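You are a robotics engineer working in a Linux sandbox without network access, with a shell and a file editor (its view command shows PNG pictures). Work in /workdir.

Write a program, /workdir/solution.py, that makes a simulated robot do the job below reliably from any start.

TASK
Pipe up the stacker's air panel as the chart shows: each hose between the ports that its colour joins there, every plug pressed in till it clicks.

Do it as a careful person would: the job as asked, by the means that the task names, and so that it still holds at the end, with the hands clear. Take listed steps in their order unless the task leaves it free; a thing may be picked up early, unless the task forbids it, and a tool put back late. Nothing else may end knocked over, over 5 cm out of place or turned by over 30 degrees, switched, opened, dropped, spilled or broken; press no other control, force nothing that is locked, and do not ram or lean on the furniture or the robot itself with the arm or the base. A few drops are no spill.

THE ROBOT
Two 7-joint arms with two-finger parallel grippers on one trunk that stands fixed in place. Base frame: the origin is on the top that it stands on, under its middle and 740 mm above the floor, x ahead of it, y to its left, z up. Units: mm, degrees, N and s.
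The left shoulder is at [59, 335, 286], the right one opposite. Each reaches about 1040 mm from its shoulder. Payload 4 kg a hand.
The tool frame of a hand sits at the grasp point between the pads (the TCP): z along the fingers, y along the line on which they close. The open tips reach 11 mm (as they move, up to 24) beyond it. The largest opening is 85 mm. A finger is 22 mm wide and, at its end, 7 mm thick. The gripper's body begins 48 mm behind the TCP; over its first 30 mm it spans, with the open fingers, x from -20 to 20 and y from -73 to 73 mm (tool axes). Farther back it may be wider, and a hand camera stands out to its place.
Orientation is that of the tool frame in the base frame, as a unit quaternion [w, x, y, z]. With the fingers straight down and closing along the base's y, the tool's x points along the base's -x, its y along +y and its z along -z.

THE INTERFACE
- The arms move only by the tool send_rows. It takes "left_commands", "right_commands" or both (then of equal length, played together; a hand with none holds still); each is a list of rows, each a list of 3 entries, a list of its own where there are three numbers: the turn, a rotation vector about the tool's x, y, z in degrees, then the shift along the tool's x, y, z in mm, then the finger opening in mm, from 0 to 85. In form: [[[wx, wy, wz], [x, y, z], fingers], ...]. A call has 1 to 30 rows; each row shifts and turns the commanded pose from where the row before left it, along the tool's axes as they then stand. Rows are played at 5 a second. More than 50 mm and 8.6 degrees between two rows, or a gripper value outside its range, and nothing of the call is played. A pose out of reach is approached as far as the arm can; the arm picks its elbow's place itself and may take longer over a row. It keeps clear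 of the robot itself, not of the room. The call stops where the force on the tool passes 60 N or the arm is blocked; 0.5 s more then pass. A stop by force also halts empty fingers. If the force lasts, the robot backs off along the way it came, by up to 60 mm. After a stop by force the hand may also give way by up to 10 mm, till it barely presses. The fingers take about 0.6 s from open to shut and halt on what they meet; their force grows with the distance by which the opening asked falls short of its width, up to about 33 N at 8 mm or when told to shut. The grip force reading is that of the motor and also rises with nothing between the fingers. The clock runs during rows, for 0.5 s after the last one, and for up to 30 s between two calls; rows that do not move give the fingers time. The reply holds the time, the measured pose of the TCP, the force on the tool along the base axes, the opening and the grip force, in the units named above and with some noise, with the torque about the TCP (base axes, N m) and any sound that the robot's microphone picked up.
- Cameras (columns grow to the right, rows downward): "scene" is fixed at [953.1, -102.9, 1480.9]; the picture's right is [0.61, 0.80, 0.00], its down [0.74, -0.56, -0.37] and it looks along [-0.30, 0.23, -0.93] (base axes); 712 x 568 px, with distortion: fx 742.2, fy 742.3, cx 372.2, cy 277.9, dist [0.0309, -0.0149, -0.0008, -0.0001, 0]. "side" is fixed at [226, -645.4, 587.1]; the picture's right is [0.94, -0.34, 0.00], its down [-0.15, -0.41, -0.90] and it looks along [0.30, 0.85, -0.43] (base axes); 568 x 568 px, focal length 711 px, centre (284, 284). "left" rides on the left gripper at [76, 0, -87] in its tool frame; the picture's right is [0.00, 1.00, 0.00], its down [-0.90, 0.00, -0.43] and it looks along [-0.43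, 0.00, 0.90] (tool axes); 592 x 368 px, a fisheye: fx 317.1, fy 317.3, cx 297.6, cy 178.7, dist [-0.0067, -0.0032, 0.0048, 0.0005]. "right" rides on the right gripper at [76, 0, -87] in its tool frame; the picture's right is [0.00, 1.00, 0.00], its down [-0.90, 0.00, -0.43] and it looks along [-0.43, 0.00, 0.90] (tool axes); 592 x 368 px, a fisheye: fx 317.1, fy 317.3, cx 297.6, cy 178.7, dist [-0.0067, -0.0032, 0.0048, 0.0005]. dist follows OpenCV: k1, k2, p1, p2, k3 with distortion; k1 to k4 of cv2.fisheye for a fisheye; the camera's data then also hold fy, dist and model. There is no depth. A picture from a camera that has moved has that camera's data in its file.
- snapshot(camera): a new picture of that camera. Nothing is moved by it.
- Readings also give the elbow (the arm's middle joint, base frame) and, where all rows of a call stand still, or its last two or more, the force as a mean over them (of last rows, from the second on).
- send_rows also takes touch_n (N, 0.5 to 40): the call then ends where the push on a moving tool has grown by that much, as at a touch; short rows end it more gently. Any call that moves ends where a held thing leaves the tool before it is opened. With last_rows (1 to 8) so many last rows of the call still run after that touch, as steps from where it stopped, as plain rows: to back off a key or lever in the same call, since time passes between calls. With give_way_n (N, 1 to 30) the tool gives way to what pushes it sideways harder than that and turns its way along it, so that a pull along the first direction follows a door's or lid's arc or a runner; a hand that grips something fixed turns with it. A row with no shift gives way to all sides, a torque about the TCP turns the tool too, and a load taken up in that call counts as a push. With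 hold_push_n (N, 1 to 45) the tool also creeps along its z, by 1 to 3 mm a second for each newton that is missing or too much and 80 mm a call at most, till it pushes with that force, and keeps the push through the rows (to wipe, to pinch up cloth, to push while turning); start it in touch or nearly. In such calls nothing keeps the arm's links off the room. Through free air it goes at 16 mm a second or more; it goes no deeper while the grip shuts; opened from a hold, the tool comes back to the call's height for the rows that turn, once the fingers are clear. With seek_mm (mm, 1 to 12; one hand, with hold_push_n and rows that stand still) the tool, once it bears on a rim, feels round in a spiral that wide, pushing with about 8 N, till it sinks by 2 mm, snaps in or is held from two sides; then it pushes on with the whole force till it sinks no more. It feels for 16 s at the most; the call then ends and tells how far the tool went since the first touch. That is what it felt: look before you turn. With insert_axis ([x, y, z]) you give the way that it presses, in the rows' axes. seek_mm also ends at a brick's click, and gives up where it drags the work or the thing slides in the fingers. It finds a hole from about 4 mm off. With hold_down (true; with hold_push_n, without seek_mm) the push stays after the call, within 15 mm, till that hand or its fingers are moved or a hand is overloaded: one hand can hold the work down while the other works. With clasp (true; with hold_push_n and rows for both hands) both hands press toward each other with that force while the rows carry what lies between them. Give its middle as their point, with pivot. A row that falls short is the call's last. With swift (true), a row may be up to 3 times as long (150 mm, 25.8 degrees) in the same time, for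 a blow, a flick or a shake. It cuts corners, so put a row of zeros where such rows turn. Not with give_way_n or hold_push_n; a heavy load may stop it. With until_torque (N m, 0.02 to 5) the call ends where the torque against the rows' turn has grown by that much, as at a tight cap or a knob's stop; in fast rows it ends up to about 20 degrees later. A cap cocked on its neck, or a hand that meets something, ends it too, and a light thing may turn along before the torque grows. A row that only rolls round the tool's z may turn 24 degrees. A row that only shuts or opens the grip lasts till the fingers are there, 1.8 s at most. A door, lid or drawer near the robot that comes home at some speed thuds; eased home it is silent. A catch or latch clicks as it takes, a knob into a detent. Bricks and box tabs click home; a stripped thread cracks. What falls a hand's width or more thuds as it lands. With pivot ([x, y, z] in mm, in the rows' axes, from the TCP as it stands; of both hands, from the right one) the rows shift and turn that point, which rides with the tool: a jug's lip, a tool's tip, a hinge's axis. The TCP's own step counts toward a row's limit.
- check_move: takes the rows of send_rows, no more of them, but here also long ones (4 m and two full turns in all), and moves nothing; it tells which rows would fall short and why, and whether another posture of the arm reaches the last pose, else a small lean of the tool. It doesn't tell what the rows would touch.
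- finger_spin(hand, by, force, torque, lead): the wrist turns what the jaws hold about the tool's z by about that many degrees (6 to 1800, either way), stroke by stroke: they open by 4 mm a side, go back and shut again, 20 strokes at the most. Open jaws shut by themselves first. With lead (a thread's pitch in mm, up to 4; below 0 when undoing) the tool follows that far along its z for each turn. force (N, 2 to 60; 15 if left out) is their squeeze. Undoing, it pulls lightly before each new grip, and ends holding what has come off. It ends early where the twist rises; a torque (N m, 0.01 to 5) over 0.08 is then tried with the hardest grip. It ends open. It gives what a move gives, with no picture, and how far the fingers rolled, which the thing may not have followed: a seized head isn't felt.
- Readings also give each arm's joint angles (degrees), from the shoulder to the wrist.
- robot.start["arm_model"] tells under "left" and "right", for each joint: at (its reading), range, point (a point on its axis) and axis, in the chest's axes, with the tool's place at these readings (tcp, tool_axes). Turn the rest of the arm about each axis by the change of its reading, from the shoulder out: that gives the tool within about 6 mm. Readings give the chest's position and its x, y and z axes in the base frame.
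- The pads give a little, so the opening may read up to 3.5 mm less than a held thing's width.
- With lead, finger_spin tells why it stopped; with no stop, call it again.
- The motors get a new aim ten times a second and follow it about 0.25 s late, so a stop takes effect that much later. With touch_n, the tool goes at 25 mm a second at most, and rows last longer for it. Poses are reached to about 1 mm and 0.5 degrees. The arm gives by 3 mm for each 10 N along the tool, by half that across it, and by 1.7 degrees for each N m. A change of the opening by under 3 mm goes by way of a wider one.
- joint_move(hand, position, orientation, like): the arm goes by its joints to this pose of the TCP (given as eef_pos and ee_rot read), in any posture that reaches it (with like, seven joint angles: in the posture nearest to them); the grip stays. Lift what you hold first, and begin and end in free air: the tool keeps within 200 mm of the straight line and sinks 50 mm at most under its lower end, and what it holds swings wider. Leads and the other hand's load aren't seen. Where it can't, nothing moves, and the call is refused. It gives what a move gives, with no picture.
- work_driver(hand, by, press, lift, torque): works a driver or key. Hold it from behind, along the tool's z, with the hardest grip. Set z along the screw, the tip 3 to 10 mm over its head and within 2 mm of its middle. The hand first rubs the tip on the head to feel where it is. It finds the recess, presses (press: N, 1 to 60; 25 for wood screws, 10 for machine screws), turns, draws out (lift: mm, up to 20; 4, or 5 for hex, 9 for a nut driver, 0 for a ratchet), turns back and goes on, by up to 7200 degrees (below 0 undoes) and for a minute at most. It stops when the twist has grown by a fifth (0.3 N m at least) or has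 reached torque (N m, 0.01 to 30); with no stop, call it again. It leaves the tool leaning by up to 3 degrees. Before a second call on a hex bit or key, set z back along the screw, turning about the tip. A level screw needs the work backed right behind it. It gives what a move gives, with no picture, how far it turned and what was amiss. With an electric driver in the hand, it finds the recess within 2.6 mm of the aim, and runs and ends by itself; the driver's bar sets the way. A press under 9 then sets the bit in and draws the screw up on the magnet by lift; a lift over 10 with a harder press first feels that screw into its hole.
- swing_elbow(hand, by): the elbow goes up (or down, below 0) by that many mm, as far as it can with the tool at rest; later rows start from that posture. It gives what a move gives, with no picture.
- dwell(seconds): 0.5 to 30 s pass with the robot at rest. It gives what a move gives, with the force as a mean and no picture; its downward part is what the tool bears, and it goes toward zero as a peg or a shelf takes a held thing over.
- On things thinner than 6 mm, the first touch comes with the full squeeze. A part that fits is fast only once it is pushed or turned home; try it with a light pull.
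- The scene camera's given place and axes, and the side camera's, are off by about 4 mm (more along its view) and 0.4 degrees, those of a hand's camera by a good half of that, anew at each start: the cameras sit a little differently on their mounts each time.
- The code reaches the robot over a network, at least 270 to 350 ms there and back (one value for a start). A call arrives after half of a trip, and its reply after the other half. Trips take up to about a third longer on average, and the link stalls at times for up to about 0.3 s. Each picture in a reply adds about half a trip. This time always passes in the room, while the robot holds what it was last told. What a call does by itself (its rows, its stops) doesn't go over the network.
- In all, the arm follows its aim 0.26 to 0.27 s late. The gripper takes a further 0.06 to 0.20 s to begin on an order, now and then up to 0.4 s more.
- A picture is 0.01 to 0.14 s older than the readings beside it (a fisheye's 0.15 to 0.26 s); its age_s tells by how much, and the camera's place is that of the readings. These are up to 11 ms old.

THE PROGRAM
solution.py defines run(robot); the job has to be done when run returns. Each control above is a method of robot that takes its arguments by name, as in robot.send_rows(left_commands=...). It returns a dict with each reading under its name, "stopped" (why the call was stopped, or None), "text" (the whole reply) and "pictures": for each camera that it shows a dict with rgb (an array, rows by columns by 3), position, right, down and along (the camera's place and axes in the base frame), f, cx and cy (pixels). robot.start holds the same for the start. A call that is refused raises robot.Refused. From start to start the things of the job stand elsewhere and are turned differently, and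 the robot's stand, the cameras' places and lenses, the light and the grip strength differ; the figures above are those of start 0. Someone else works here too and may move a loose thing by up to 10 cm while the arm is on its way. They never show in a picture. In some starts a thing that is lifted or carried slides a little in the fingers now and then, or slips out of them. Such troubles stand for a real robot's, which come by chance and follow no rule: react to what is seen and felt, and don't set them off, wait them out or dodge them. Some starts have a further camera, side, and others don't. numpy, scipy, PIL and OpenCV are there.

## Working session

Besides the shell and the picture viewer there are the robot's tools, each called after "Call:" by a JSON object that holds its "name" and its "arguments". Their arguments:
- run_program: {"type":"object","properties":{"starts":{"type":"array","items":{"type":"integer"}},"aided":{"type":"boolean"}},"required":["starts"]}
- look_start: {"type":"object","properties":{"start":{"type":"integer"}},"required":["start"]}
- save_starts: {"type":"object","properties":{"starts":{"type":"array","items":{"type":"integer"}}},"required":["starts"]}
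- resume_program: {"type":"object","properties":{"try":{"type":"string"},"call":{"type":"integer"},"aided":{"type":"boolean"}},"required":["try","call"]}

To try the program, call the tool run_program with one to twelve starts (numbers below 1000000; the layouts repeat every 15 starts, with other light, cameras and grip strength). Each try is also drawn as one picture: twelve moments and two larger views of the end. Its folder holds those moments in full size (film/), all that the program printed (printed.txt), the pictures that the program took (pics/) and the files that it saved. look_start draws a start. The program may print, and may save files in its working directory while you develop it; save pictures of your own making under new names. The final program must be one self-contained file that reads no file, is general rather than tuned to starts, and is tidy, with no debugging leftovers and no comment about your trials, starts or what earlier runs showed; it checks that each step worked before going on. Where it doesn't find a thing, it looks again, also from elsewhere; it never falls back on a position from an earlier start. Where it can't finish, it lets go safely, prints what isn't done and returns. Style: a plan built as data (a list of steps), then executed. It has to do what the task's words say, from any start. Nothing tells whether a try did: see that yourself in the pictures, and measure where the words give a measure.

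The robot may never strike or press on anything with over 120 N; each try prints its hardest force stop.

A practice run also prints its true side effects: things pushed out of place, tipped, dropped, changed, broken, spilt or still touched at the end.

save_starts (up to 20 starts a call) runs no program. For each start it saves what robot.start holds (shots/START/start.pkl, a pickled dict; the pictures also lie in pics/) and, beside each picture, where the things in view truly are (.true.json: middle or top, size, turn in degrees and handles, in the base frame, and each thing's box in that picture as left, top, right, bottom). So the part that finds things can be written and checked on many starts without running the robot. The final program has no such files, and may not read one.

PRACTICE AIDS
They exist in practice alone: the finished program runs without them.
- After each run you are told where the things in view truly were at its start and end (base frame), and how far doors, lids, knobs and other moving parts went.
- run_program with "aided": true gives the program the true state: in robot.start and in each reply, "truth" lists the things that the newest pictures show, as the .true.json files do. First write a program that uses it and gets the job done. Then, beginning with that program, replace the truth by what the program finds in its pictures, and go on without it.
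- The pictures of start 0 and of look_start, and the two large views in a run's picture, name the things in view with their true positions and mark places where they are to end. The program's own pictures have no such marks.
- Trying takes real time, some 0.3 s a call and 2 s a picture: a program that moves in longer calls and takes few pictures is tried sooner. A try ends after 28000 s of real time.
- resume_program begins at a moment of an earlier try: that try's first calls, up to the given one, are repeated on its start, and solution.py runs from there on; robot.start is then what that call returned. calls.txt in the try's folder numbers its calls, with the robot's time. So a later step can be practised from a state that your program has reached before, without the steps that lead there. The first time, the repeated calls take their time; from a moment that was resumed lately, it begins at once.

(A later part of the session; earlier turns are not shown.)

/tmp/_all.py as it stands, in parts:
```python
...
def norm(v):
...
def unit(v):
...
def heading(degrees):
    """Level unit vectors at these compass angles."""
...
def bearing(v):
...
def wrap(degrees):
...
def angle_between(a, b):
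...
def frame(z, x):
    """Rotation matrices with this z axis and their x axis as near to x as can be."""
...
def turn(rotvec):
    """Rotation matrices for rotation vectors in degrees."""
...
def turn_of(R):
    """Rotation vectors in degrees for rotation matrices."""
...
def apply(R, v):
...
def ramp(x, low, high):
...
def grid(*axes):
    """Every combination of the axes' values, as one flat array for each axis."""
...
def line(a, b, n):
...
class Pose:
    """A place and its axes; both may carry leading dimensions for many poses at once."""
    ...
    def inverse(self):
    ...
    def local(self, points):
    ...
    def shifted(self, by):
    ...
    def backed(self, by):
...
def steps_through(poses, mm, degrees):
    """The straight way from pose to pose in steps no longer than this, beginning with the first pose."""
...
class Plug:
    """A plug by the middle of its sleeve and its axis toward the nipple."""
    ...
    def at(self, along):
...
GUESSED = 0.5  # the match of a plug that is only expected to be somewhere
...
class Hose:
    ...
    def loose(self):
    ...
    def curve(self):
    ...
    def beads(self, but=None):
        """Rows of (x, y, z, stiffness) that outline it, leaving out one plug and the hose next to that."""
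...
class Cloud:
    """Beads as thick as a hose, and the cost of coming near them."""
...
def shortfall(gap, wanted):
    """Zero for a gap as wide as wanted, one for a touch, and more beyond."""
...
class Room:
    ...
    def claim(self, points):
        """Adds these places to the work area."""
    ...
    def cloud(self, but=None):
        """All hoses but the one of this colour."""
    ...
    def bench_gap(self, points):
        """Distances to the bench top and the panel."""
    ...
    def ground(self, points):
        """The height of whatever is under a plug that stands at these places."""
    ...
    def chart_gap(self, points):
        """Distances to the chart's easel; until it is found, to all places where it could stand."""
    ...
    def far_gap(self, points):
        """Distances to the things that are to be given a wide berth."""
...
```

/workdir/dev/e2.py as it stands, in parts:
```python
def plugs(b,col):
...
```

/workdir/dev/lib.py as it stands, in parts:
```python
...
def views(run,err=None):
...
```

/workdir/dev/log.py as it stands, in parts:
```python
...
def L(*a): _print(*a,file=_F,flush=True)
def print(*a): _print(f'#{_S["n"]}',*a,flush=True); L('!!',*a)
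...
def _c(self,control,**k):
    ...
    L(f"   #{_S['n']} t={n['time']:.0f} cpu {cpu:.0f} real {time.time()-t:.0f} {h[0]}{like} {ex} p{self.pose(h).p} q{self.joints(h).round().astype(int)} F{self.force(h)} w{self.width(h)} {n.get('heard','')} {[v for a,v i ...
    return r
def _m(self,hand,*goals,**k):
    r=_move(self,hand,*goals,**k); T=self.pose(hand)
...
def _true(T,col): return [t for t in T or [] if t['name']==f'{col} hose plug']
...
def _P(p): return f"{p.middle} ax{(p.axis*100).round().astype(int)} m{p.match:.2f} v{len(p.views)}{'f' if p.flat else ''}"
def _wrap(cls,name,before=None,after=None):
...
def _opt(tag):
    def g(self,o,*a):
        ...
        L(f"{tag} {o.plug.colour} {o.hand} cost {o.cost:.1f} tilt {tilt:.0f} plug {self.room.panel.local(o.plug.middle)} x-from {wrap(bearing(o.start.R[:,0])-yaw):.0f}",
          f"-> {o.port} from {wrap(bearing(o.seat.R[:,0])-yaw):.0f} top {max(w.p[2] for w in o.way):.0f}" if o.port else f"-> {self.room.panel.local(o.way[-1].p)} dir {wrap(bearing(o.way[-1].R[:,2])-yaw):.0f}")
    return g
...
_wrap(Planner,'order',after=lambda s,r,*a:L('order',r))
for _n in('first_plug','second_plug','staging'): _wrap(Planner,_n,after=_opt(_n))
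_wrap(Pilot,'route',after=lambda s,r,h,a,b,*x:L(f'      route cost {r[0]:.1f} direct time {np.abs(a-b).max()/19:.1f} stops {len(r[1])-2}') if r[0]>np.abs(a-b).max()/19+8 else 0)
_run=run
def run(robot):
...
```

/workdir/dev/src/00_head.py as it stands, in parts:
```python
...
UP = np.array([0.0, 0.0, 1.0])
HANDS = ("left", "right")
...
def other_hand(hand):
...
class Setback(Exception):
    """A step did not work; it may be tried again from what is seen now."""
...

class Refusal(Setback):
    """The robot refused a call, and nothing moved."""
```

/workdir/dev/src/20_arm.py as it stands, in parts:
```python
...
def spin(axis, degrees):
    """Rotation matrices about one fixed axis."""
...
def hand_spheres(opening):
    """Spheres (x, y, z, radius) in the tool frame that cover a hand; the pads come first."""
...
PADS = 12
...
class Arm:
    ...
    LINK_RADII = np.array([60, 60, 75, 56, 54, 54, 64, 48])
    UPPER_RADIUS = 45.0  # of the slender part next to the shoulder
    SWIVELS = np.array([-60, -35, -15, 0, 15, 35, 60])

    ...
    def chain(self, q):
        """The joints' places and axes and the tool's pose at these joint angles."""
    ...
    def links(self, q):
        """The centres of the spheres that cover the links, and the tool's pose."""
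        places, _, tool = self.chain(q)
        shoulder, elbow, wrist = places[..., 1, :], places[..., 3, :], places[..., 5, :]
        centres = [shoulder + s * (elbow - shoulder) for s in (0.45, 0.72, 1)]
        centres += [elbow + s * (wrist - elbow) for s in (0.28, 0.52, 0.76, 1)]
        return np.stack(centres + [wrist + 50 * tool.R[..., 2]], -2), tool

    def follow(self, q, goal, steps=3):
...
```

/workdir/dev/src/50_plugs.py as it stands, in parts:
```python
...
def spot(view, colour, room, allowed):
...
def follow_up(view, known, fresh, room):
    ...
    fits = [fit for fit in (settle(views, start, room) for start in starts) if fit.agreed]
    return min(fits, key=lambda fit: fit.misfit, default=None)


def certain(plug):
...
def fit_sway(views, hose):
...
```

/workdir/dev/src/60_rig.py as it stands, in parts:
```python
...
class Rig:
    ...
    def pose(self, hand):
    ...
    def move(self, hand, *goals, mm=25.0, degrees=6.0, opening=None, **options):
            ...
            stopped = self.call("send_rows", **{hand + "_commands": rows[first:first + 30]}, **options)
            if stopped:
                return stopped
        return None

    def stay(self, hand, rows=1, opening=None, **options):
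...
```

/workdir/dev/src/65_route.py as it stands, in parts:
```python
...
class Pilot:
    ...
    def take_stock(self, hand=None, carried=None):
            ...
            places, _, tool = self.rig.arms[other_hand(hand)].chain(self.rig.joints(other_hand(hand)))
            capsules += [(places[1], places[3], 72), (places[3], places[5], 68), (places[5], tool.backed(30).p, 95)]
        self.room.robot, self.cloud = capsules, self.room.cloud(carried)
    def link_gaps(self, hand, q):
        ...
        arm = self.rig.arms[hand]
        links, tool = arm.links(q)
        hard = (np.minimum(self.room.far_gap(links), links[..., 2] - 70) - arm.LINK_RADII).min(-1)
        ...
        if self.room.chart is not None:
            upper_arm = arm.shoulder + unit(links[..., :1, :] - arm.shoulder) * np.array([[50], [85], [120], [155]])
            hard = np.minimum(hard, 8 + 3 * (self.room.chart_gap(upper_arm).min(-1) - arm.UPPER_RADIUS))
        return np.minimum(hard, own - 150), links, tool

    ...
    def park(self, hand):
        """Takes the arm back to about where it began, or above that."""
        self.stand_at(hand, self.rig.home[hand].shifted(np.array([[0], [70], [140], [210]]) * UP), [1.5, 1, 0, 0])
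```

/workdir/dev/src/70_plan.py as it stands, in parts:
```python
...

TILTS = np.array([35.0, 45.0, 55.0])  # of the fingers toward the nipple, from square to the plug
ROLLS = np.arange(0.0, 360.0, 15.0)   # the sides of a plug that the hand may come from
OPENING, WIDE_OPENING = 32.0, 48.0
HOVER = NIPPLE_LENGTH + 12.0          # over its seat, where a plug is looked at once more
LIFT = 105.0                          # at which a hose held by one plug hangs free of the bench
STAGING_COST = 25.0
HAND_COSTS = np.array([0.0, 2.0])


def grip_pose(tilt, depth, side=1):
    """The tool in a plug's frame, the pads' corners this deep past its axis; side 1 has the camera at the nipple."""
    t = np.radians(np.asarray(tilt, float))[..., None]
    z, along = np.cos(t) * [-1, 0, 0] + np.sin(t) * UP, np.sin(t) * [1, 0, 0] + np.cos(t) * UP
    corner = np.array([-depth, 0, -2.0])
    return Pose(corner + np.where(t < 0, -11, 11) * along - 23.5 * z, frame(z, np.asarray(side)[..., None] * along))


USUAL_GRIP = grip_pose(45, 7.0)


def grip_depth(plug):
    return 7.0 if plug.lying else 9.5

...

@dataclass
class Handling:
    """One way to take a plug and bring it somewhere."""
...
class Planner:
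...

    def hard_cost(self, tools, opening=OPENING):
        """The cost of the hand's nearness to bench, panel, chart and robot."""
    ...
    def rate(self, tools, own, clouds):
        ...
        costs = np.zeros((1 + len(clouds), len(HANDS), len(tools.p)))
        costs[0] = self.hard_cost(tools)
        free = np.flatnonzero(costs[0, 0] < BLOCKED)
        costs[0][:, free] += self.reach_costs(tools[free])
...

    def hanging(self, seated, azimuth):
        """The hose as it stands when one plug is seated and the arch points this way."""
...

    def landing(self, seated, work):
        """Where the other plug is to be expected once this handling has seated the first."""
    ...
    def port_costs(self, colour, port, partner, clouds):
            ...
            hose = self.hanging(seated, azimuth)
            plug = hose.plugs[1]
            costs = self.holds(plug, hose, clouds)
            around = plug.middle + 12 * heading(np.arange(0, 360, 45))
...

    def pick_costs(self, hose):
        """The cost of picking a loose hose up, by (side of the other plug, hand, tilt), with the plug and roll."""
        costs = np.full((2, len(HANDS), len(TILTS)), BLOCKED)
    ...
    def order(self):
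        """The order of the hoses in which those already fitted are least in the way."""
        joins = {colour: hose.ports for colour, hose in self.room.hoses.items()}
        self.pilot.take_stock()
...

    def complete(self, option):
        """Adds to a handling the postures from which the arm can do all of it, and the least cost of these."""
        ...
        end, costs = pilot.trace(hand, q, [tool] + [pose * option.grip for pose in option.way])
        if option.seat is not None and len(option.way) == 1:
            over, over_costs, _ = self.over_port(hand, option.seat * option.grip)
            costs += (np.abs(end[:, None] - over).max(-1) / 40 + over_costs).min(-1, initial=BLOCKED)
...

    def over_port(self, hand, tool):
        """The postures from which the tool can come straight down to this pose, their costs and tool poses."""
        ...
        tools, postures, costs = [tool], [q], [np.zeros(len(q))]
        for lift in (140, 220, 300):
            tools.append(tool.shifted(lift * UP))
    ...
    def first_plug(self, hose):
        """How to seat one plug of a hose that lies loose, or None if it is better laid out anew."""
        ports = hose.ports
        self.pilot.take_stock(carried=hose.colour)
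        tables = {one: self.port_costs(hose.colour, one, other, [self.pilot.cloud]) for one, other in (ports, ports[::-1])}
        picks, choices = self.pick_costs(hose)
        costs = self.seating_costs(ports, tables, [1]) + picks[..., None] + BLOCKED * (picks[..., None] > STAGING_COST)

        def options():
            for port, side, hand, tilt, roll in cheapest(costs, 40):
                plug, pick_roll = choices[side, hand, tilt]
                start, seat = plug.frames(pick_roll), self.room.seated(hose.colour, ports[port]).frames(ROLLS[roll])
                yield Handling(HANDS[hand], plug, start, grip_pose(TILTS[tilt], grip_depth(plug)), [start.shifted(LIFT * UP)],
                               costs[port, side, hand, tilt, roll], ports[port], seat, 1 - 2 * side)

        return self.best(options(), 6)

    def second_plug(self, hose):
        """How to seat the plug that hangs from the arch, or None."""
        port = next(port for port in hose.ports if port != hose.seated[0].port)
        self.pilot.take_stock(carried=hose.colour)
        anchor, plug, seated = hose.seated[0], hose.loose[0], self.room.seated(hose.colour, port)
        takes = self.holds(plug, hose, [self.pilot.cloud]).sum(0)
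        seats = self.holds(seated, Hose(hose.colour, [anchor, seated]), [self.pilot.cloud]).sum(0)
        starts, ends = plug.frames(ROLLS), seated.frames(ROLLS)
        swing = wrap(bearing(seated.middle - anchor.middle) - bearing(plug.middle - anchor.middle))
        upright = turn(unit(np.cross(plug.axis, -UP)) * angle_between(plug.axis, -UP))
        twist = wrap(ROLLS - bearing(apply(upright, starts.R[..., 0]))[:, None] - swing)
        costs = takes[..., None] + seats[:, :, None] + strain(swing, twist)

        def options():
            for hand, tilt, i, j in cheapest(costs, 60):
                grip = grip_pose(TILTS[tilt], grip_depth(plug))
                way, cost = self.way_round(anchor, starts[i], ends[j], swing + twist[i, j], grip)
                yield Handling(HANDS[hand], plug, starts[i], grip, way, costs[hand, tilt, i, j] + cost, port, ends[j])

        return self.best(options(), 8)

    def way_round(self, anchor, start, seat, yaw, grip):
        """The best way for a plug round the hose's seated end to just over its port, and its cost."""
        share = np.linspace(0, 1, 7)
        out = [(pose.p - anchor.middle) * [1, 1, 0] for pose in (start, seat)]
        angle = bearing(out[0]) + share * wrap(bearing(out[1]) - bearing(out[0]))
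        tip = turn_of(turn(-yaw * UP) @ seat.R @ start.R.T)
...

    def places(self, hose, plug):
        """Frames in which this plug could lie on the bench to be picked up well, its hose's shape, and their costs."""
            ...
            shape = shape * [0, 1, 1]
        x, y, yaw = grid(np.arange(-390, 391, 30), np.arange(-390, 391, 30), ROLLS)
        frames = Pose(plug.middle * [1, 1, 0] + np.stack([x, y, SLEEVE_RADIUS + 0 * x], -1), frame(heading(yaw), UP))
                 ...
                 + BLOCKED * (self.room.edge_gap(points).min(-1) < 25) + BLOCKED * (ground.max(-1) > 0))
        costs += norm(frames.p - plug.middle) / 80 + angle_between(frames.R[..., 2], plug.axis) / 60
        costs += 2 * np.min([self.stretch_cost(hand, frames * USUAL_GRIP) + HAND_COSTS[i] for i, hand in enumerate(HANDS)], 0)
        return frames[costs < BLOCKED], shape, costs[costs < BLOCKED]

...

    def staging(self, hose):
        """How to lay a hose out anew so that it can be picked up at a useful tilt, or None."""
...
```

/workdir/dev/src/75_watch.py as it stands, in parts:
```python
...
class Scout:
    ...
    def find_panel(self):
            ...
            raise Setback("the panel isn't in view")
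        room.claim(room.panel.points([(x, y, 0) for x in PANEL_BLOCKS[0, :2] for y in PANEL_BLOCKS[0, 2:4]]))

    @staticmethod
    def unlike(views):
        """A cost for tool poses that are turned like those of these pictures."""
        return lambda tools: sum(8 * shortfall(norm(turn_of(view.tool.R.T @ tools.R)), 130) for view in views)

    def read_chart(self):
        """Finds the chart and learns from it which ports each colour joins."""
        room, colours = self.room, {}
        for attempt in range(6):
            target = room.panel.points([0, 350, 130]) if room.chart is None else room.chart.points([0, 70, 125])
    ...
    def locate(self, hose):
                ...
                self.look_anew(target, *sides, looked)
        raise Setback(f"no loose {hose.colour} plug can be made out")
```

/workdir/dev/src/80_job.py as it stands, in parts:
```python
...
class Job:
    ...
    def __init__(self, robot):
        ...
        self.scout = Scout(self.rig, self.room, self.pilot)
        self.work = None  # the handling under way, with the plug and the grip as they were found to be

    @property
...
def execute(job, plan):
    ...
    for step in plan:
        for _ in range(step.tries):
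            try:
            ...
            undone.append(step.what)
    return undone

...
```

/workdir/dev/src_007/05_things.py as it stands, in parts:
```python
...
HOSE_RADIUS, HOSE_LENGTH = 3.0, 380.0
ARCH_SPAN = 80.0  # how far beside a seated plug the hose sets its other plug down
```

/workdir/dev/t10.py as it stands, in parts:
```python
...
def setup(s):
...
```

View /workdir/dev/m1.png

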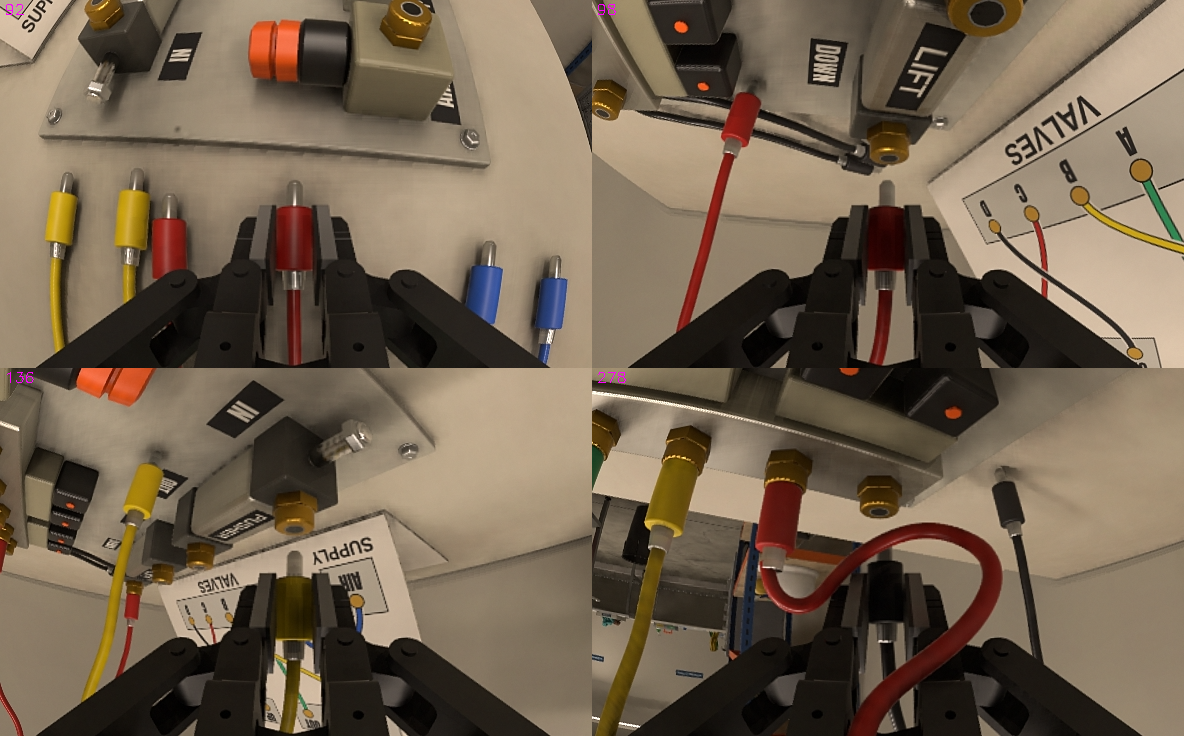

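```bash
cd /workdir/dev; cp -r src src_009; python3 - <<'E'
import re
def sub(f,a,b,n=1):
    s=open('src/'+f).read(); assert s.count(a)>=1,(f,a[:60]); assert n==0 or s.count(a)==1,(f,a[:60],s.count(a)); open('src/'+f,'w').write(s.replace(a,b))
sub('00_head.py','''class Refusal(Setback):''','''class Stuck(Setback):
    """Trying again at once would not help."""


class Refusal(Setback):''')
sub('05_things.py','ARCH_SPAN = 80.0 ','ARCH_SPAN = 76.0 ')
# arm
sub('20_arm.py','''    UPPER_RADIUS = 45.0  # of the slender part next to the shoulder
''','''    ROOT_RADIUS = 52.0  # of the upper arm next to the shoulder, where it is cranked to one side
    ROOT_PLACES = np.array([(50, 25), (85, 22), (120, 12), (155, 0)], float)
''')
sub('20_arm.py','''        """The centres of the spheres that cover the links, and the tool's pose."""
        places, _, tool = self.chain(q)
''','''        """The centres of the spheres that cover the links, those for the upper arm's root, and the tool's pose."""
        places, axes, tool = self.chain(q)
''')
sub('20_arm.py','''        return np.stack(centres + [wrist + 50 * tool.R[..., 2]], -2), tool
''','''        root = self.shoulder + self.ROOT_PLACES @ np.stack([unit(elbow - shoulder), axes[..., 1, :]], -2)
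        return np.stack(centres + [wrist + 50 * tool.R[..., 2]], -2), root, tool
''')
sub('65_route.py','links, tool = arm.links(q)','links, root, tool = arm.links(q)')
sub('65_route.py','''            upper_arm = arm.shoulder + unit(links[..., :1, :] - arm.shoulder) * np.array([[50], [85], [120], [155]])
            hard = np.minimum(hard, 8 + 3 * (self.room.chart_gap(upper_arm).min(-1) - arm.UPPER_RADIUS))
''','''            hard = np.minimum(hard, 8 + 3 * (self.room.chart_gap(root).min(-1) - arm.ROOT_RADIUS))
''')
sub('65_route.py','[(places[1], places[3], 72), (places[3], places[5], 68), (places[5], tool.backed(30).p, 95)]','[(places[1], places[3], 100), (places[3], places[5], 100), (places[5], tool.p, 130)]')
sub('65_route.py','''        """Takes the arm back to about where it began, or above that."""
        self.stand_at(hand, self.rig.home[hand].shifted(np.array([[0], [70], [140], [210]]) * UP), [1.5, 1, 0, 0])
''','''        """Takes the hand up and out on its own side, away from the panel and the other arm."""
        shoulder = self.rig.arms[hand].shoulder
        outward, height, twist = grid(np.arange(10, 71, 15), [400, 480, 560], np.arange(0, 360, 60))
        tools = Pose(shoulder * [1, 1, 0] + 430 * heading(np.sign(shoulder[1]) * outward) + height[:, None] * UP,
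                     frame(-UP, heading(twist)))
        self.stand_at(hand, tools, 30 * shortfall(norm(tools.p - self.room.panel.points(PANEL_MIDDLE)), 800)
                      + 60 * shortfall(norm(tools.p - self.rig.arms[other_hand(hand)].shoulder), 1150))
''')
# rig
sub('60_rig.py','''            if stopped:
                return stopped
        return None
''','''            if stopped:
                return stopped
        return "it fell short" if norm(self.pose(hand).p - goals[-1].p) > 12 else None
''')
# plugs
sub('50_plugs.py','''    return min(fits, key=lambda fit: fit.misfit, default=None)
''','''    if not fits and certain(known) and any(norm(np.cross(plug.middle - known.middle, unit(sight))) < 4 for plug in starts[1:]):
        return replace(known, views=views)
    return min(fits, key=lambda fit: fit.misfit, default=None)
''')
# scout
sub('75_watch.py','''        room.claim(room.panel.points([(x, y, 0) for x in PANEL_BLOCKS[0, :2] for y in PANEL_BLOCKS[0, 2:4]]))
''','''        room.claim(room.panel.points([(x, y, 0) for x in PANEL_BLOCKS[0, :2] for y in PANEL_BLOCKS[0, 2:4]]))
        self.hand = min(HANDS, key=lambda hand: norm(self.rig.arms[hand].shoulder - room.panel.p))
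        self.pilot.park(other_hand(self.hand))
''')
sub('75_watch.py','''        raise Setback(f"no loose {hose.colour} plug can be made out")
''','''        raise Stuck(f"no loose {hose.colour} plug can be made out")

    def hanging(self, colour, held):
        """The plug that hangs from the hose whose other plug is held here, nipple down; None if it isn't seen."""
        def allowed(points):
            away = points - held
            return (np.abs(norm(away[:, :2]) - ARCH_SPAN) < 35) & (away[:, 2] < -15) & (away[:, 2] > -100)

        return next((plug for plug in spot(self.look(), colour, self.room, allowed) if plug.match > 0.4), None)
''')
s=open('src/70_plan.py').read()
a=s.index('TILTS = '); b=s.index('USUAL_GRIP =')
s=s[:a]+'''TILTS = np.array([35.0, 45.0, 55.0])  # of the fingers toward the nipple, from square to the plug
ROLLS = np.arange(0.0, 360.0, 15.0)   # the sides of a plug that the hand may come from
BENDS = (-90.0, 90.0)                 # from that side round to the other plug, as a hose hangs if it isn't twisted
NARROW_OPENING, OPENING, WIDE_OPENING = 23.0, 32.0, 48.0
HOVER = NIPPLE_LENGTH + 12.0          # over its seat, where a plug is looked at once more
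LIFT = 105.0                          # at which a hose held by one plug hangs free of the bench
STAGING_COST = 25.0
HAND_COSTS = np.array([0.0, 2.0])


def grip_pose(tilt, depth, side=1, back=0.0):
    """The tool in a plug's frame; side 1 has the camera at the nipple's end.

    The pads' corners go this deep past the axis, and this far back from the sleeve toward the hose.
    """
    t = np.radians(np.asarray(tilt, float))[..., None]
    z, along = np.cos(t) * [-1, 0, 0] + np.sin(t) * UP, np.sin(t) * [1, 0, 0] + np.cos(t) * UP
    corner = np.multiply.outer(depth, [-1, 0, 0]) - np.multiply.outer(2.0 + back, UP)
    return Pose(corner + np.where(t < 0, -11, 11) * along - 23.5 * z, frame(z, np.asarray(side)[..., None] * along))


'''+s[b:]
a=s.index('@dataclass\nclass Handling'); b=s.index('    def hard_cost')
s=s[:a]+'''def at_angles(costs, angles):
    """Costs that are given at even steps round the compass, for these angles."""
    return np.interp(angles, np.linspace(0, 360, len(costs), endpoint=False), costs, period=360)


@dataclass
class Handling:
    """One way to take a plug and bring it somewhere."""
    hand: str
    plug: Plug
    start: Pose             # the plug's frame as it is taken
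    grip: Pose              # the tool in that frame
    way: list               # the frames that it then passes in straight lines
    cost: float
    end: Pose               # the plug's frame where it is let go
    port: str = None        # None if it is only set down elsewhere
    bend: float = 0.0       # for a first plug: the compass angle from its frame's x to the other plug
    prospects: dict = None  # for a first plug, by port: the costs of its rolls and of the other plug's landings
    stands: tuple = None    # postures to come in from, with their costs and tool poses


class Planner:
    """Weighs the ways to hold plugs, by hand, tilt and roll, against what is in the way."""

    def __init__(self, rig, room, pilot):
        self.rig, self.room, self.pilot = rig, room, pilot
        self.shunned = []  # tool poses of handlings that failed

'''+s[b:]
s=s.replace('''        costs[0] = self.hard_cost(tools)
''','''        costs[0] = self.hard_cost(tools) + sum(
            8 * shortfall(norm(tools.p - old.p) / 40 + norm(turn_of(old.R.T @ tools.R)) / 50, 1) for old in self.shunned)
''')
s=s.replace('''    def hanging(self, seated, azimuth):''','''    def rough_holds(self, plug, hose):
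        """Ways to take a plug, or its hose close to it, only to move it: frames, grips and costs by hand."""
        on_bench = plug.lying and plug.middle[2] < 20
        tilt, side, roll, back = grid([-60, -45, -30, -15, 15, 35, 55], [1, -1], [-12, 0, 12] if on_bench else ROLLS[::2], [0, 18, 38])
        starts, grips = plug.frames(roll), grip_pose(tilt, np.where(back, 5.5 if plug.lying else 8, grip_depth(plug)), side, back)
        costs = self.rate(starts * grips, Cloud(hose.beads(plug)), [self.pilot.cloud]).sum(0)
        costs += np.abs(wrap(roll)) / (4 if on_bench else 40) * plug.lying + 0.5 * (side < 0) + 5 * (back > 0)
        return starts, grips, costs + 20 * ramp(plug.match, 0.65, 0.4)

    def openings(self, hose, plug, tool):
        """The openings with which to try reaching for a plug in turn: a narrow one fits between close neighbours."""
        pads = hand_spheres(OPENING)[:PADS]
        others = Cloud(self.room.cloud(hose.colour).beads, hose.beads(plug))
        crowded = others.cost(tool.points(pads[:, :3]), pads[:, 3], 3) > 1.5
        return [NARROW_OPENING] if crowded else [OPENING, NARROW_OPENING]

    def hanging(self, seated, azimuth):''')
a=s.index('    def landing(self'); b=s.index('        droop = ')
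s=s[:a]+'''    def landing_costs(self, port):
        """By compass angle from a first plug in this port: the risk that the other one lands on or against something."""
        azimuth, off, span = grid(ROLLS, [-6, 0, 6], ARCH_SPAN + np.array([-9, 0, 9]))
        places = self.room.port(port) * [1, 1, 0] + span[:, None] * heading(azimuth + off) + 31 * UP
        gaps = np.minimum(self.room.bench_gap(places) / 14, self.room.far_gap(places) / 35 + 0.34) - SLEEVE_RADIUS / 14
        return 20 * shortfall(gaps.clip(0), 1).reshape(len(ROLLS), -1).mean(1)

    def load_cost(self, work):
        """A cost for tool poses by what the hose that hangs from the fingers would come near."""
        room, plug_frame = self.room, work.grip.inverse()
        shape = np.array([(0, 25), (0, -60), (3, -120), (10, -175), (35, -195), (55, -160), (60, -100), (60, -40),
                          (60, 20)]) @ [heading(-work.bend), UP]
'''+s[b:]
a=s.index('            plug = hose.plugs[1]\n            costs = self.holds'); b=s.index('    def pick_costs')
s=s[:a]+'''            costs = self.holds(hose.plugs[1], hose, clouds)
            drop = np.concatenate([hose.curve()[8::2], hose.plugs[1].middle + np.arange(0, 260, 20)[:, None] * UP])
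            costs[0] += 12 * shortfall(self.room.far_gap(drop).min(), 45)
            costs[1:] += np.reshape([4 * cloud.cost(drop, 8, 30) for cloud in clouds], (-1, 1, 1, 1))
            landings.append(costs)
        return first, np.stack(landings, 1), second

    def tables(self, hose, clouds):
        return {one: self.port_costs(hose.colour, one, other, clouds) for one, other in (hose.ports, hose.ports[::-1])}

    def prospects(self, tables, present=(1,)):
        """By first port: the costs of the seating by (hand, tilt, roll), and of all the rest by where the other plug lands."""
        result = {}
        for one, other in itertools.permutations(tables):
            first, landing, second = (np.tensordot([1, *present], table, 1) for table in
                                      (tables[one][0], tables[one][1], tables[other][2]))
            swing = wrap(bearing(self.room.port(other) - self.room.port(one)) - ROLLS[::2])[:, None, None]
            carry = strain(swing, wrap(ROLLS - ROLLS[:, None] - swing))
            finish = (landing[..., None] + second[:, :, None] + carry[:, None, None]).min((1, 2, 3, 4)).clip(0, 100)
            result[one] = first, at_angles(finish, ROLLS) + self.landing_costs(one)
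        return result

    @staticmethod
    def seating_costs(prospects):
        """The cost of the whole hose by (first port, bend, hand, tilt, roll) of the first seating."""
        return np.array([[first + at_angles(finish, ROLLS + bend) for bend in BENDS] for first, finish in prospects.values()])

'''+s[b:]
s=s.replace('by (side of the other plug, hand, tilt), with','by (bend, hand, tilt), with')
a=s.index('        joins = {colour'); b=s.index('    def complete')
s=s[:a]+'''        hoses = self.room.hoses
        self.pilot.take_stock()
        arches = {c: Cloud(Hose(c, [self.room.seated(c, port) for port in hose.ports]).beads()) for c, hose in hoses.items()}
        costs = {}
        for colour, hose in hoses.items():
            others = [c for c in hoses if c != colour]
            tables = self.tables(hose, [arches[c] for c in others])
            picks = np.minimum(self.pick_costs(hose)[0], STAGING_COST)[..., None]
            for present in itertools.product((0, 1), repeat=len(others)):
                before = frozenset(itertools.compress(others, present))
                costs[colour, before] = (self.seating_costs(self.prospects(tables, present)) + picks).min()
        return min(itertools.permutations(hoses),
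                   key=lambda order: sum(costs[c, frozenset(order[:i])] for i, c in enumerate(order)))

'''+s[b:]
s=s.replace('''        if option.seat is not None and len(option.way) == 1:
            over, over_costs, _ = self.over_port(hand, option.seat * option.grip)''','''        if option.prospects:
            over, over_costs, _ = self.over(hand, option.end * option.grip)''')
s=s.replace('''    def over_port(self, hand, tool):''','''    def over(self, hand, tool, lifts=(140, 220, 300)):''').replace('for lift in (140, 220, 300):','for lift in lifts:')
a=s.index('        ports = hose.ports\n'); b=s.index('    def way_round')
s=s[:a]+'''        self.pilot.take_stock(carried=hose.colour)
        prospects = self.prospects(self.tables(hose, [self.pilot.cloud]))
        picks, choices = self.pick_costs(hose)
        costs = self.seating_costs(prospects) + picks[..., None] + BLOCKED * (picks[..., None] > STAGING_COST)

        def options():
            for i, bend, hand, tilt, roll in cheapest(costs, 40):
                (plug, pick_roll), port = choices[bend, hand, tilt], list(prospects)[i]
                start, seat = plug.frames(pick_roll), self.room.seated(hose.colour, port).frames(ROLLS[roll])
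                yield Handling(HANDS[hand], plug, start, grip_pose(TILTS[tilt], grip_depth(plug)), [start.shifted(LIFT * UP)],
                               costs[i, bend, hand, tilt, roll], seat, port, BENDS[bend],
                               {name: (first[hand, tilt], finish) for name, (first, finish) in prospects.items()})

        return self.best(options(), 6)

    def turn_to_land(self, work):
        """Chooses a held first plug's port and roll anew for how the other plug hangs; tells whether they change."""
        rolls, ports = np.arange(0.0, 360.0, 5.0), list(work.prospects)
        change = np.abs(wrap(rolls - bearing(work.end.R[:, 0])))
        costs = np.array([at_angles(first, rolls) + at_angles(finish, rolls + work.bend) + change / 40 + 0.4 * (change > 1)
                          + 4 * (port != work.port) for port, (first, finish) in work.prospects.items()])
        for i, j in cheapest(costs, 30):
            if ports[i] == work.port and change[j] < 1:
                break
            seat = self.room.seated(work.plug.colour, ports[i]).frames(rolls[j])
            if self.over(work.hand, seat * work.grip)[1].min(initial=BLOCKED) < BLOCKED:
                work.port, work.end = ports[i], seat
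                return True
        return False

    @staticmethod
    def upright(plug):
        """The least turn that stands a plug on its nipple."""
        return turn(unit(np.cross(plug.axis, -UP)) * angle_between(plug.axis, -UP))

    def second_plug(self, hose):
        """How to seat the plug that hangs from the arch, or None."""
        port = next(port for port in hose.ports if port != hose.seated[0].port)
        self.pilot.take_stock(carried=hose.colour)
        anchor, plug, seated = hose.seated[0], hose.loose[0], self.room.seated(hose.colour, port)
        takes = self.holds(plug, hose, [self.pilot.cloud]).sum(0)
        seats = self.holds(seated, Hose(hose.colour, [anchor, seated]), [self.pilot.cloud]).sum(0)
        starts, ends = plug.frames(ROLLS), seated.frames(ROLLS)
        swing = wrap(bearing(seated.middle - anchor.middle) - bearing(plug.middle - anchor.middle))
        twist = wrap(ROLLS - bearing(apply(self.upright(plug), starts.R[..., 0]))[:, None] - swing)
        costs = takes[..., None] + seats[:, :, None] + strain(swing, twist)

        def options():
            for hand, tilt, i, j in cheapest(costs, 60):
                grip = grip_pose(TILTS[tilt], grip_depth(plug))
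                way, cost = self.way_round(anchor, starts[i], ends[j], swing + twist[i, j], grip)
                yield Handling(HANDS[hand], plug, starts[i], grip, way, costs[hand, tilt, i, j] + cost, ends[j], port)

        return self.best(options(), 8)

    def shifting(self, hose):
        """How to take the plug that hangs from the arch out of a bad place and stand it in a better one, or None."""
        self.pilot.take_stock(carried=hose.colour)
        anchor, plug = hose.seated[0], hose.loose[0]
        swings = wrap(ROLLS - bearing(plug.middle - anchor.middle))
        landings = self.prospects(self.tables(hose, [self.pilot.cloud]))[anchor.port][1] + np.abs(swings) / 15
        starts, grips, takes = self.rough_holds(plug, hose)
        options = []
        for (hand, i), (j,) in itertools.product(cheapest(takes, 6), cheapest(landings, 3)):
            yaws = swings[j] + np.array([0, -40, 40])
            ends = Pose(np.tile(self.hanging(anchor, ROLLS[j]).plugs[1].middle, (len(yaws), 1)),
                        spin(UP, yaws) @ self.upright(plug) @ starts.R[i])
            costs = self.rate(ends * grips[i], Cloud(), [self.pilot.cloud]).sum(0)[hand] + [0, 3, 3]
            for k, in cheapest(costs, 1):
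                way, cost = self.way_round(anchor, starts[i], ends[k], yaws[k], grips[i])
                options.append(Handling(HANDS[hand], plug, starts[i], grips[i], way, takes[hand, i] + landings[j] + costs[k] + cost, ends[k]))
        return self.best(sorted(options, key=lambda option: option.cost), 6)

'''+s[b:]
s=s.replace('''    def way_round(self, anchor, start, seat, yaw, grip):
        """The best way for a plug round the hose's seated end to just over its port, and its cost."""''','''    def way_round(self, anchor, start, seat, yaw, grip):
        """The best way for a plug round the hose's seated end to just over its new seat, and its cost."""''')
a=s.index('    def places(self'); b=s.index('        x, y, yaw = grid(np.arange(-390')
s=s[:a]+'''    @staticmethod
    def shape(hose, plug):
        """Points of a loose hose in the frame of one of its plugs, flattened as it would lie."""
        points = np.concatenate([hose.curve()[::3]] + [p.at(np.array([22, -12])) for p in hose.plugs])
        return plug.frames(0).local(points) * [0, 1, 1]

    def places(self, plug, shape):
        """Frames in which this plug could lie on the bench to be picked up well, and their costs."""
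'''+s[b:]
s=s.replace('''        costs += norm(frames.p - plug.middle) / 80 + angle_between(frames.R[..., 2], plug.axis) / 60
''','''        costs += norm(frames.p - plug.middle) / 80 + angle_between(frames.R[..., 2], plug.axis) / 60
''').replace('return frames[costs < BLOCKED], shape, costs[costs < BLOCKED]','return frames[costs < BLOCKED], costs[costs < BLOCKED]')
a=s.index('    def staging(self')
s=s[:a]+'''    def put_downs(self, frames, costs, hand, grip, most):
        """The best frames in which to let a plug go at these places, its nipple dipped if need be, with their costs."""
        place, dip = grid(np.arange(len(costs)), [0, 15, 30])
        ends = frames[place] * Pose(dip[:, None] * [0.27, 0, 0], spin(np.array([0, -1.0, 0]), dip))
        total = costs[place] + dip / 15 + self.stretch_cost(hand, ends * grip)
        keep = np.argsort(total)[:200]
        total = (total[keep] + self.rate(ends[keep] * grip, Cloud(), [self.pilot.cloud]).sum(0)[HANDS.index(hand)]
                 + 2 * self.rate(frames[place[keep]] * USUAL_GRIP, Cloud(), [self.pilot.cloud]).sum(0).min(0))
        return [(ends[keep[i]], total[i]) for i, in cheapest(total, most)]

    @staticmethod
    def way_down(end, shape):
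        """A way down to the bench that lands the drooping other plug first and then draws away from it."""
        return [end.shifted(55 * UP + 25 * np.sign(shape[:, 1].sum()) * end.R[:, 1]), end.shifted(14 * UP)]

    def staging(self, hose):
        """How to lay a hose out anew so that it can be picked up at a useful tilt, or None."""
        self.pilot.take_stock(carried=hose.colour)
        options = []
        for plug in hose.plugs:
            shape = self.shape(hose, plug)
            starts, grips, takes = self.rough_holds(plug, hose)
            frames, costs = self.places(plug, shape)
            costs += 15 * shortfall(norm(frames.p - plug.middle) + angle_between(frames.R[..., 2], plug.axis), 90)
            for hand, i in cheapest(takes, 5 if len(costs) else 0):
                for end, cost in self.put_downs(frames, costs, HANDS[hand], grips[i], 3):
                    lift = (LIFT + self.room.ground(line(starts.p[i], end.p, 12)).max()) * UP
                    way = [starts[i].shifted(lift), end.shifted(lift)]
                    swept = steps_through(way, 30, 12).points(shape) - 35 * UP
                    cost += 2 * self.pilot.cloud.cost(swept, 8, 25).max() + 10 * shortfall(self.room.far_gap(swept).min(), 35)
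                    options.append(Handling(HANDS[hand], plug, starts[i], grips[i], way + self.way_down(end, shape),
                                            takes[hand, i] + cost, end))
        return self.best(sorted(options, key=lambda option: option.cost), 6)


'''
open('src/70_plan.py','w').write(s)

s=open('src/80_job.py').read()
a=s.index("        self.work = None  # the handling"); b=s.index('@dataclass\nclass Step')
s=s[:a]+'''        self.tried = None  # the handling under way, as it was planned
        self.work = None   # the same while the fingers are at the plug, with the grip as it was found to be

    @property
    def hand(self):
        return self.scout.hand

    @property
    def holding(self):
        if self.work is None or self.rig.opening[self.hand] > 0:
            return False
        return (13.5 if self.work.port else 1.5) < self.rig.width(self.hand) < 17.5

    @property
    def held(self):
        """The frame of the plug in the fingers."""
        return self.rig.pose(self.hand) * self.work.grip.inverse()

    def take(self, option):
        """Closes the fingers on a plug, after a last look at it from close by."""
        rig, hand, hose = self.rig, option.hand, self.room.hoses[option.plug.colour]
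        self.tried = option
        self.scout.use(hand)
        if abs(rig.width(hand) - OPENING) > 3:
            rig.stay(hand, opening=OPENING)
        self.pilot.take_stock(hand)
        self.pilot.travel(hand, *option.stands)
        plug = min(self.scout.refresh(hose), key=lambda p: norm(p.middle - option.plug.middle), default=None)
        if (plug is None or norm(plug.middle - option.plug.middle) > 14 or angle_between(plug.axis, option.plug.axis) > 16
                or len(plug.views) < 2 and not plug.flat):
            raise Setback(f"the {hose.colour} plug isn't where it was")
        place = Pose(plug.middle, frame(plug.axis, option.start.R[:, 0]))
        self.work = replace(option, plug=plug, start=place)
        self.reach_in(place * option.grip, self.planner.openings(hose, plug, place * option.grip))
        rig.stay(hand, opening=0)
        if not self.holding:
            raise Setback(f"the fingers closed to {rig.width(hand):.0f} mm, not on the {hose.colour} plug")
        inside, flat = rig.pose(hand).inverse() * place, np.array([1, 0, 1])
        self.work.grip = Pose(inside.p * flat, frame(inside.R[:, 2] * flat, inside.R[:, 0] * flat)).inverse()
        self.scout.look()

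    def reach_in(self, tool, openings):
        """Brings the open fingers round a plug, with one opening after the other till they get there."""
        rig, hand = self.rig, self.hand
        near = tool.shifted(22 * unit(rig.pose(hand).p - tool.p))
        for opening in openings:
            if not rig.move(hand, near, mm=8, opening=opening, touch_n=12):
                rig.move(hand, tool, mm=4, touch_n=6 if opening == OPENING else 10)
            if norm(rig.pose(hand).p - tool.p) < 3.5:
                return
        raise Setback(f"the fingers met something on their way to the {self.work.plug.colour} plug")

    def carry(self, *frames, **options):
        """Takes the held plug straight through these frames."""
        stopped = self.rig.move(self.hand, *(pose * self.work.grip for pose in frames), **options)
        if stopped or not self.holding:
            raise Setback(f"carrying the {self.work.plug.colour} plug failed: {stopped or 'it left the fingers'}")

    def fly(self, goal, **lifts):
        """Takes the held plug, with the whole hose hanging from it, to high over this frame."""
        self.pilot.take_stock(self.hand, self.work.plug.colour)
        self.pilot.travel(self.hand, *self.planner.over(self.hand, goal * self.work.grip, **lifts), self.planner.load_cost(self.work))
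        if not self.holding:
            raise Setback(f"the {self.work.plug.colour} plug left the fingers")

    def line_up(self):
        """Brings a first plug to just over its port, turned so that the other plug comes down on free ground."""
        work = self.work
        self.fly(work.end)
        for _ in range(3):
            other = self.scout.hanging(work.plug.colour, self.held.p)
            if other is not None:
                work.bend = wrap(bearing(other.middle - self.held.p) - bearing(self.held.R[:, 0]))
            if not self.planner.turn_to_land(work):
                break
            self.fly(work.end)
        self.carry(work.end.shifted(HOVER * UP), mm=15)

    def push_home(self, seek):
        """From just over its port, presses the held plug in, harder and harder; tells whether it is latched."""
        rig, hand, snaps = self.rig, self.hand, self.rig.snaps
        tool = self.work.end * self.work.grip
        down = {"insert_axis": (tool.R.T @ -UP).tolist()}
        rig.move(hand, tool.shifted((NIPPLE_LENGTH + 4) * UP), mm=4, touch_n=8)
        rig.move(hand, tool.shifted(3 * UP), mm=2, touch_n=5)
        for push in (16, 22, 30, 38):
            on_rim = rig.pose(hand).p[2] - tool.p[2] > NIPPLE_LENGTH - 3.5
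            if rig.snaps > snaps or not self.holding or on_rim and push > 25:
                break
            rig.stay(hand, 4, hold_push_n=push, **down, **({"seek_mm": seek} if on_rim else {}))
        if not self.holding:
            raise Setback(f"the {self.work.plug.colour} plug left the fingers")
        rig.stay(hand, 5, hold_push_n=2, **down)
        if rig.snaps > snaps:
            return True
        deep = rig.pose(hand).p[2] - tool.p[2] < 4
        if deep and rig.move(hand, rig.pose(hand).shifted(12 * UP), mm=1, touch_n=11) and rig.pose(hand).p[2] - tool.p[2] < 4:
            return True
        self.carry(self.work.end.shifted(HOVER * UP), mm=3)
        return False

    def press_in(self):
        """Seats the plug that is held just over its port, and lets go of it."""
        work, hose = self.work, self.room.hoses[self.work.plug.colour]
        for seek in (5, 9):
            self.scout.look()
            if self.push_home(seek):
                break
        else:
            raise Setback(f"the {hose.colour} plug didn't click into {work.port}")
        seated = self.room.seated(hose.colour, work.port)
        hose.plugs = [seated] + hose.seated if hose.seated else self.planner.hanging(seated, bearing(work.end.R[:, 0]) + work.bend).plugs
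        self.let_go(OPENING)
        if self.scout.gaping(self.scout.look(), seated):
            hose.plugs.remove(seated)
            raise Setback(f"the {hose.colour} plug isn't in {work.port}")

    def set_down(self, end):
        """Lowers the held plug to this frame, or till it rests on something, and lets go of it."""
        self.rig.move(self.hand, end * self.work.grip, mm=4, touch_n=5)
        hose, plug = self.room.hoses[self.work.plug.colour], self.work.plug
        if hose.seated:
            hose.plugs = hose.seated + [Plug(hose.colour, end.p, end.R[:, 2], GUESSED)]
        else:
            lying = Pose(end.p * [1, 1, 0] + SLEEVE_RADIUS * UP, frame(end.R[:, 2] * [1, 1, 0], UP))
            moved = lying * plug.frames(0).inverse()
            hose.plugs = [Plug(hose.colour, moved.points(p.middle), moved.R @ p.axis, GUESSED) for p in hose.plugs]
            hose.sway = hose.sway @ moved.R.T
        self.let_go(WIDE_OPENING if plug.lying and not hose.seated else OPENING)

    def let_go(self, opening):
        self.work = None
        self.rig.stay(self.hand, opening=opening)
        self.pilot.back_off(self.hand)

    def prepare(self, hose, plan, remedy):
        """Finds a hose's loose plugs and a good way to seat one, first moving it as the remedy says if there is none."""
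        for attempt in range(4):
            self.scout.locate(hose)
            option = plan(hose)
            if attempt == 3 or option is not None and (attempt or option.cost < 1.5 * STAGING_COST):
                break
            move = remedy(hose)
            if move is None:
                break
            self.take(move)
            self.carry(*move.way, mm=12)
            self.set_down(move.end)
        if option is None:
            raise Stuck(f"no {hose.colour} plug can be taken as it lies")
        return option

    def seat_first(self, hose):
        self.take(self.prepare(hose, self.planner.first_plug, self.planner.staging))
        self.carry(*self.work.way, mm=15)
        self.line_up()
        self.press_in()
        hose.sway = 0 * hose.sway

    def seat_second(self, hose):
        self.take(self.prepare(hose, self.planner.second_plug, self.planner.shifting))
        self.carry(*self.work.way, mm=10, touch_n=7)
        self.press_in()
        fit_sway([self.scout.look(), self.scout.scene()], hose)

    def fit(self, colour):
        hose = self.room.hoses[colour]
        if not hose.seated:
            self.seat_first(hose)
        if len(hose.seated) < 2:
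            self.seat_second(hose)

    def put_back(self):
        """Takes a held second plug back the way it came."""
        work = self.work
        passed = work.way[:np.argmin([norm(pose.p - self.held.p) for pose in [work.start, *work.way]])]
        if passed:
            self.carry(*passed[::-1], work.start.shifted(HOVER * UP), mm=12)
        self.set_down(work.start)

    def lay_down(self):
        """Lays a hose that is held by one plug on a free part of the bench."""
        work, hose = self.work, self.room.hoses[self.work.plug.colour]
        if norm(self.held.p - work.start.p) < 30:
            return self.set_down(work.start)
        self.rig.move(self.hand, self.rig.pose(self.hand).shifted(max(0, 170 - self.held.p[2]) * UP), mm=15)
        self.pilot.take_stock(carried=hose.colour)
        shape = self.planner.shape(hose, work.plug)
        for end, _ in self.planner.put_downs(*self.planner.places(work.plug, shape), self.hand, work.grip, 30)[::3]:
            with contextlib.suppress(Unreachable):
                self.fly(end, lifts=(LIFT, 170, 240))
                self.carry(*self.planner.way_down(end, shape), mm=12)
                return self.set_down(end)

    def recover(self):
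        """Frees the hand after a setback, and no longer trusts what was known of the hose's loose plugs."""
        if self.tried is None:
            return
        hose, grip = self.room.hoses[self.tried.plug.colour], self.tried.grip
        self.planner.shunned += [self.tried.start * grip] + ([self.work.end * grip] if self.holding else [])
        self.tried = None
        if self.holding:
            with contextlib.suppress(Setback):
                self.put_back() if hose.seated else self.lay_down()
        if self.holding and not hose.seated:
            tool = self.rig.pose(self.hand)
            self.rig.move(self.hand, tool.shifted(-tool.p[2] * UP), mm=5, touch_n=4)
        hose.plugs = hose.seated + [Plug(hose.colour, plug.middle, plug.axis, GUESSED) for plug in hose.loose]
        if self.work is not None:
            self.let_go(OPENING)

    def clear_hands(self):
        self.pilot.park(self.hand)


'''+s[b:]
a=s.index('        for _ in range(step.tries):'); b=s.index('    return undone')
s=s[:a]+'''        for attempt in itertools.count(1):
            try:
                step.action(*step.arguments)
                break
            except Setback as setback:
                print(f"{step.what}: {setback}")
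                with contextlib.suppress(Setback):
                    job.recover()
                if attempt == step.tries or isinstance(setback, Stuck):
                    undone.append(step.what)
                    break
'''+s[b:]
s=s.replace('''        self.work = None
        self.rig.stay(self.hand, opening=opening)''','''        self.work = self.tried = None
        self.rig.stay(self.hand, opening=opening)''').replace('tries=5','tries=6')
open('src/80_job.py','w').write(s)

s=open('log.py').read()
s=s.replace('''f"-> {o.port} from {wrap(bearing(o.seat.R[:,0])-yaw):.0f} top {max(w.p[2] for w in o.way):.0f}" if o.port else f"-> {self.room.panel.local(o.way[-1].p)} dir {wrap(bearing(o.way[-1].R[:,2])-yaw):.0f}")''','''f"-> {o.port} from {wrap(bearing(o.end.R[:,0])-yaw):.0f} bend {o.bend} top {max(w.p[2] for w in o.way):.0f}" if o.port else f"grip {o.grip.p} -> {self.room.panel.local(o.end.p)} dir {wrap(bearing(o.end.R[:,2])-yaw):.0f}")''')
s=s.replace("('first_plug','second_plug','staging')","('first_plug','second_plug','staging','shifting')")
s=s.replace('''    return r
def _m(''','''    for l in n['text'].split('\\n'):
        if not l.startswith(('left_','right_','chest','time','heard','stopped')) and 'joints allow' not in l and 'first touch' not in l: L('      txt',l[:150])
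    return r
def _m(''')
s=s.replace("_run=run",'''def _hang(self,p,col,held):
    t=[t for t in _true(self.views[-1].truth,col) if norm(t['centre']-held)>20]
    L('   hanging',p and _P(p),t and f"true rel {t[0]['centre']-held} az {bearing(t[0]['centre']-held):.0f}",p and f"seen az {bearing(p.middle-held):.0f}")
_wrap(Scout,'hanging',after=_hang)
_wrap(Planner,'turn_to_land',after=lambda s,r,w:L(f"   turn {r} {w.port} from {wrap(bearing(w.end.R[:,0])-bearing(s.room.panel.R[:,0])):.0f} bend {w.bend:.0f} finish {at_angles(w.prospects[w.port][1],bearing(w.end.R[:,0])+w.bend):.1f}"))
_wrap(Job,'push_home',before=lambda s,k:L(f"   seat tool z {(s.work.end*s.work.grip).p}"))
_run=run''')
open('log.py','w').write(s)
E
cat > t11.py <<'E'
from t10 import *
for s in map(int,sys.argv[1:]):
    f,rig,room,pilot,pl,ch=setup(s)
    known = [room.panel.points([(x, y, 0) for x in PANEL_BLOCKS[0, :2] for y in PANEL_BLOCKS[0, 2:4]]),room.chart.points([[-CHART_HALF_WIDTH, 0, 0], [CHART_HALF_WIDTH, 0, 0]])]
    room.claim(np.concatenate(known + [hose.curve() for hose in room.hoses.values()]))
    yaw=bearing(room.panel.R[:,0]); pilot.park('right'); pilot.park('left')
    def show(o):
        if o is None: return 'None'
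        tilt=90-angle_between(o.grip.R[:,2],UP)
        return f"{o.hand[0]} {o.cost:.0f} t{tilt:.0f} "+(f"{o.port}@{wrap(bearing(o.end.R[:,0])-yaw):.0f}"+(f" land {wrap(bearing(o.end.R[:,0])+o.bend-yaw):.0f}" if o.prospects else f" top {max(w.p[2] for w in o.way):.0f}") if o.port else f"stage{room.panel.local(o.end.p)[:2].round()}")
    print('start',s,'park',rig.pose('right').p.round(),rig.pose('left').p.round())
    for col in pl.order():
        hose=room.hoses[col]; o=pl.first_plug(hose); out=[]
        if o is None or o.cost>1.5*STAGING_COST:
            out.append(show(o)); o=pl.staging(hose); out.append(show(o))
            if o is not None:
                moved=Pose(o.end.p*[1,1,0]+8*UP,frame(o.end.R[:,2]*[1,1,0],UP))*o.plug.frames(0).inverse(); hose.plugs=[Plug(col,moved.points(p.middle),moved.R@p.axis,1.) for p in hose.plugs]
                o=pl.first_plug(hose)
        out.append(show(o))
        if o is not None:
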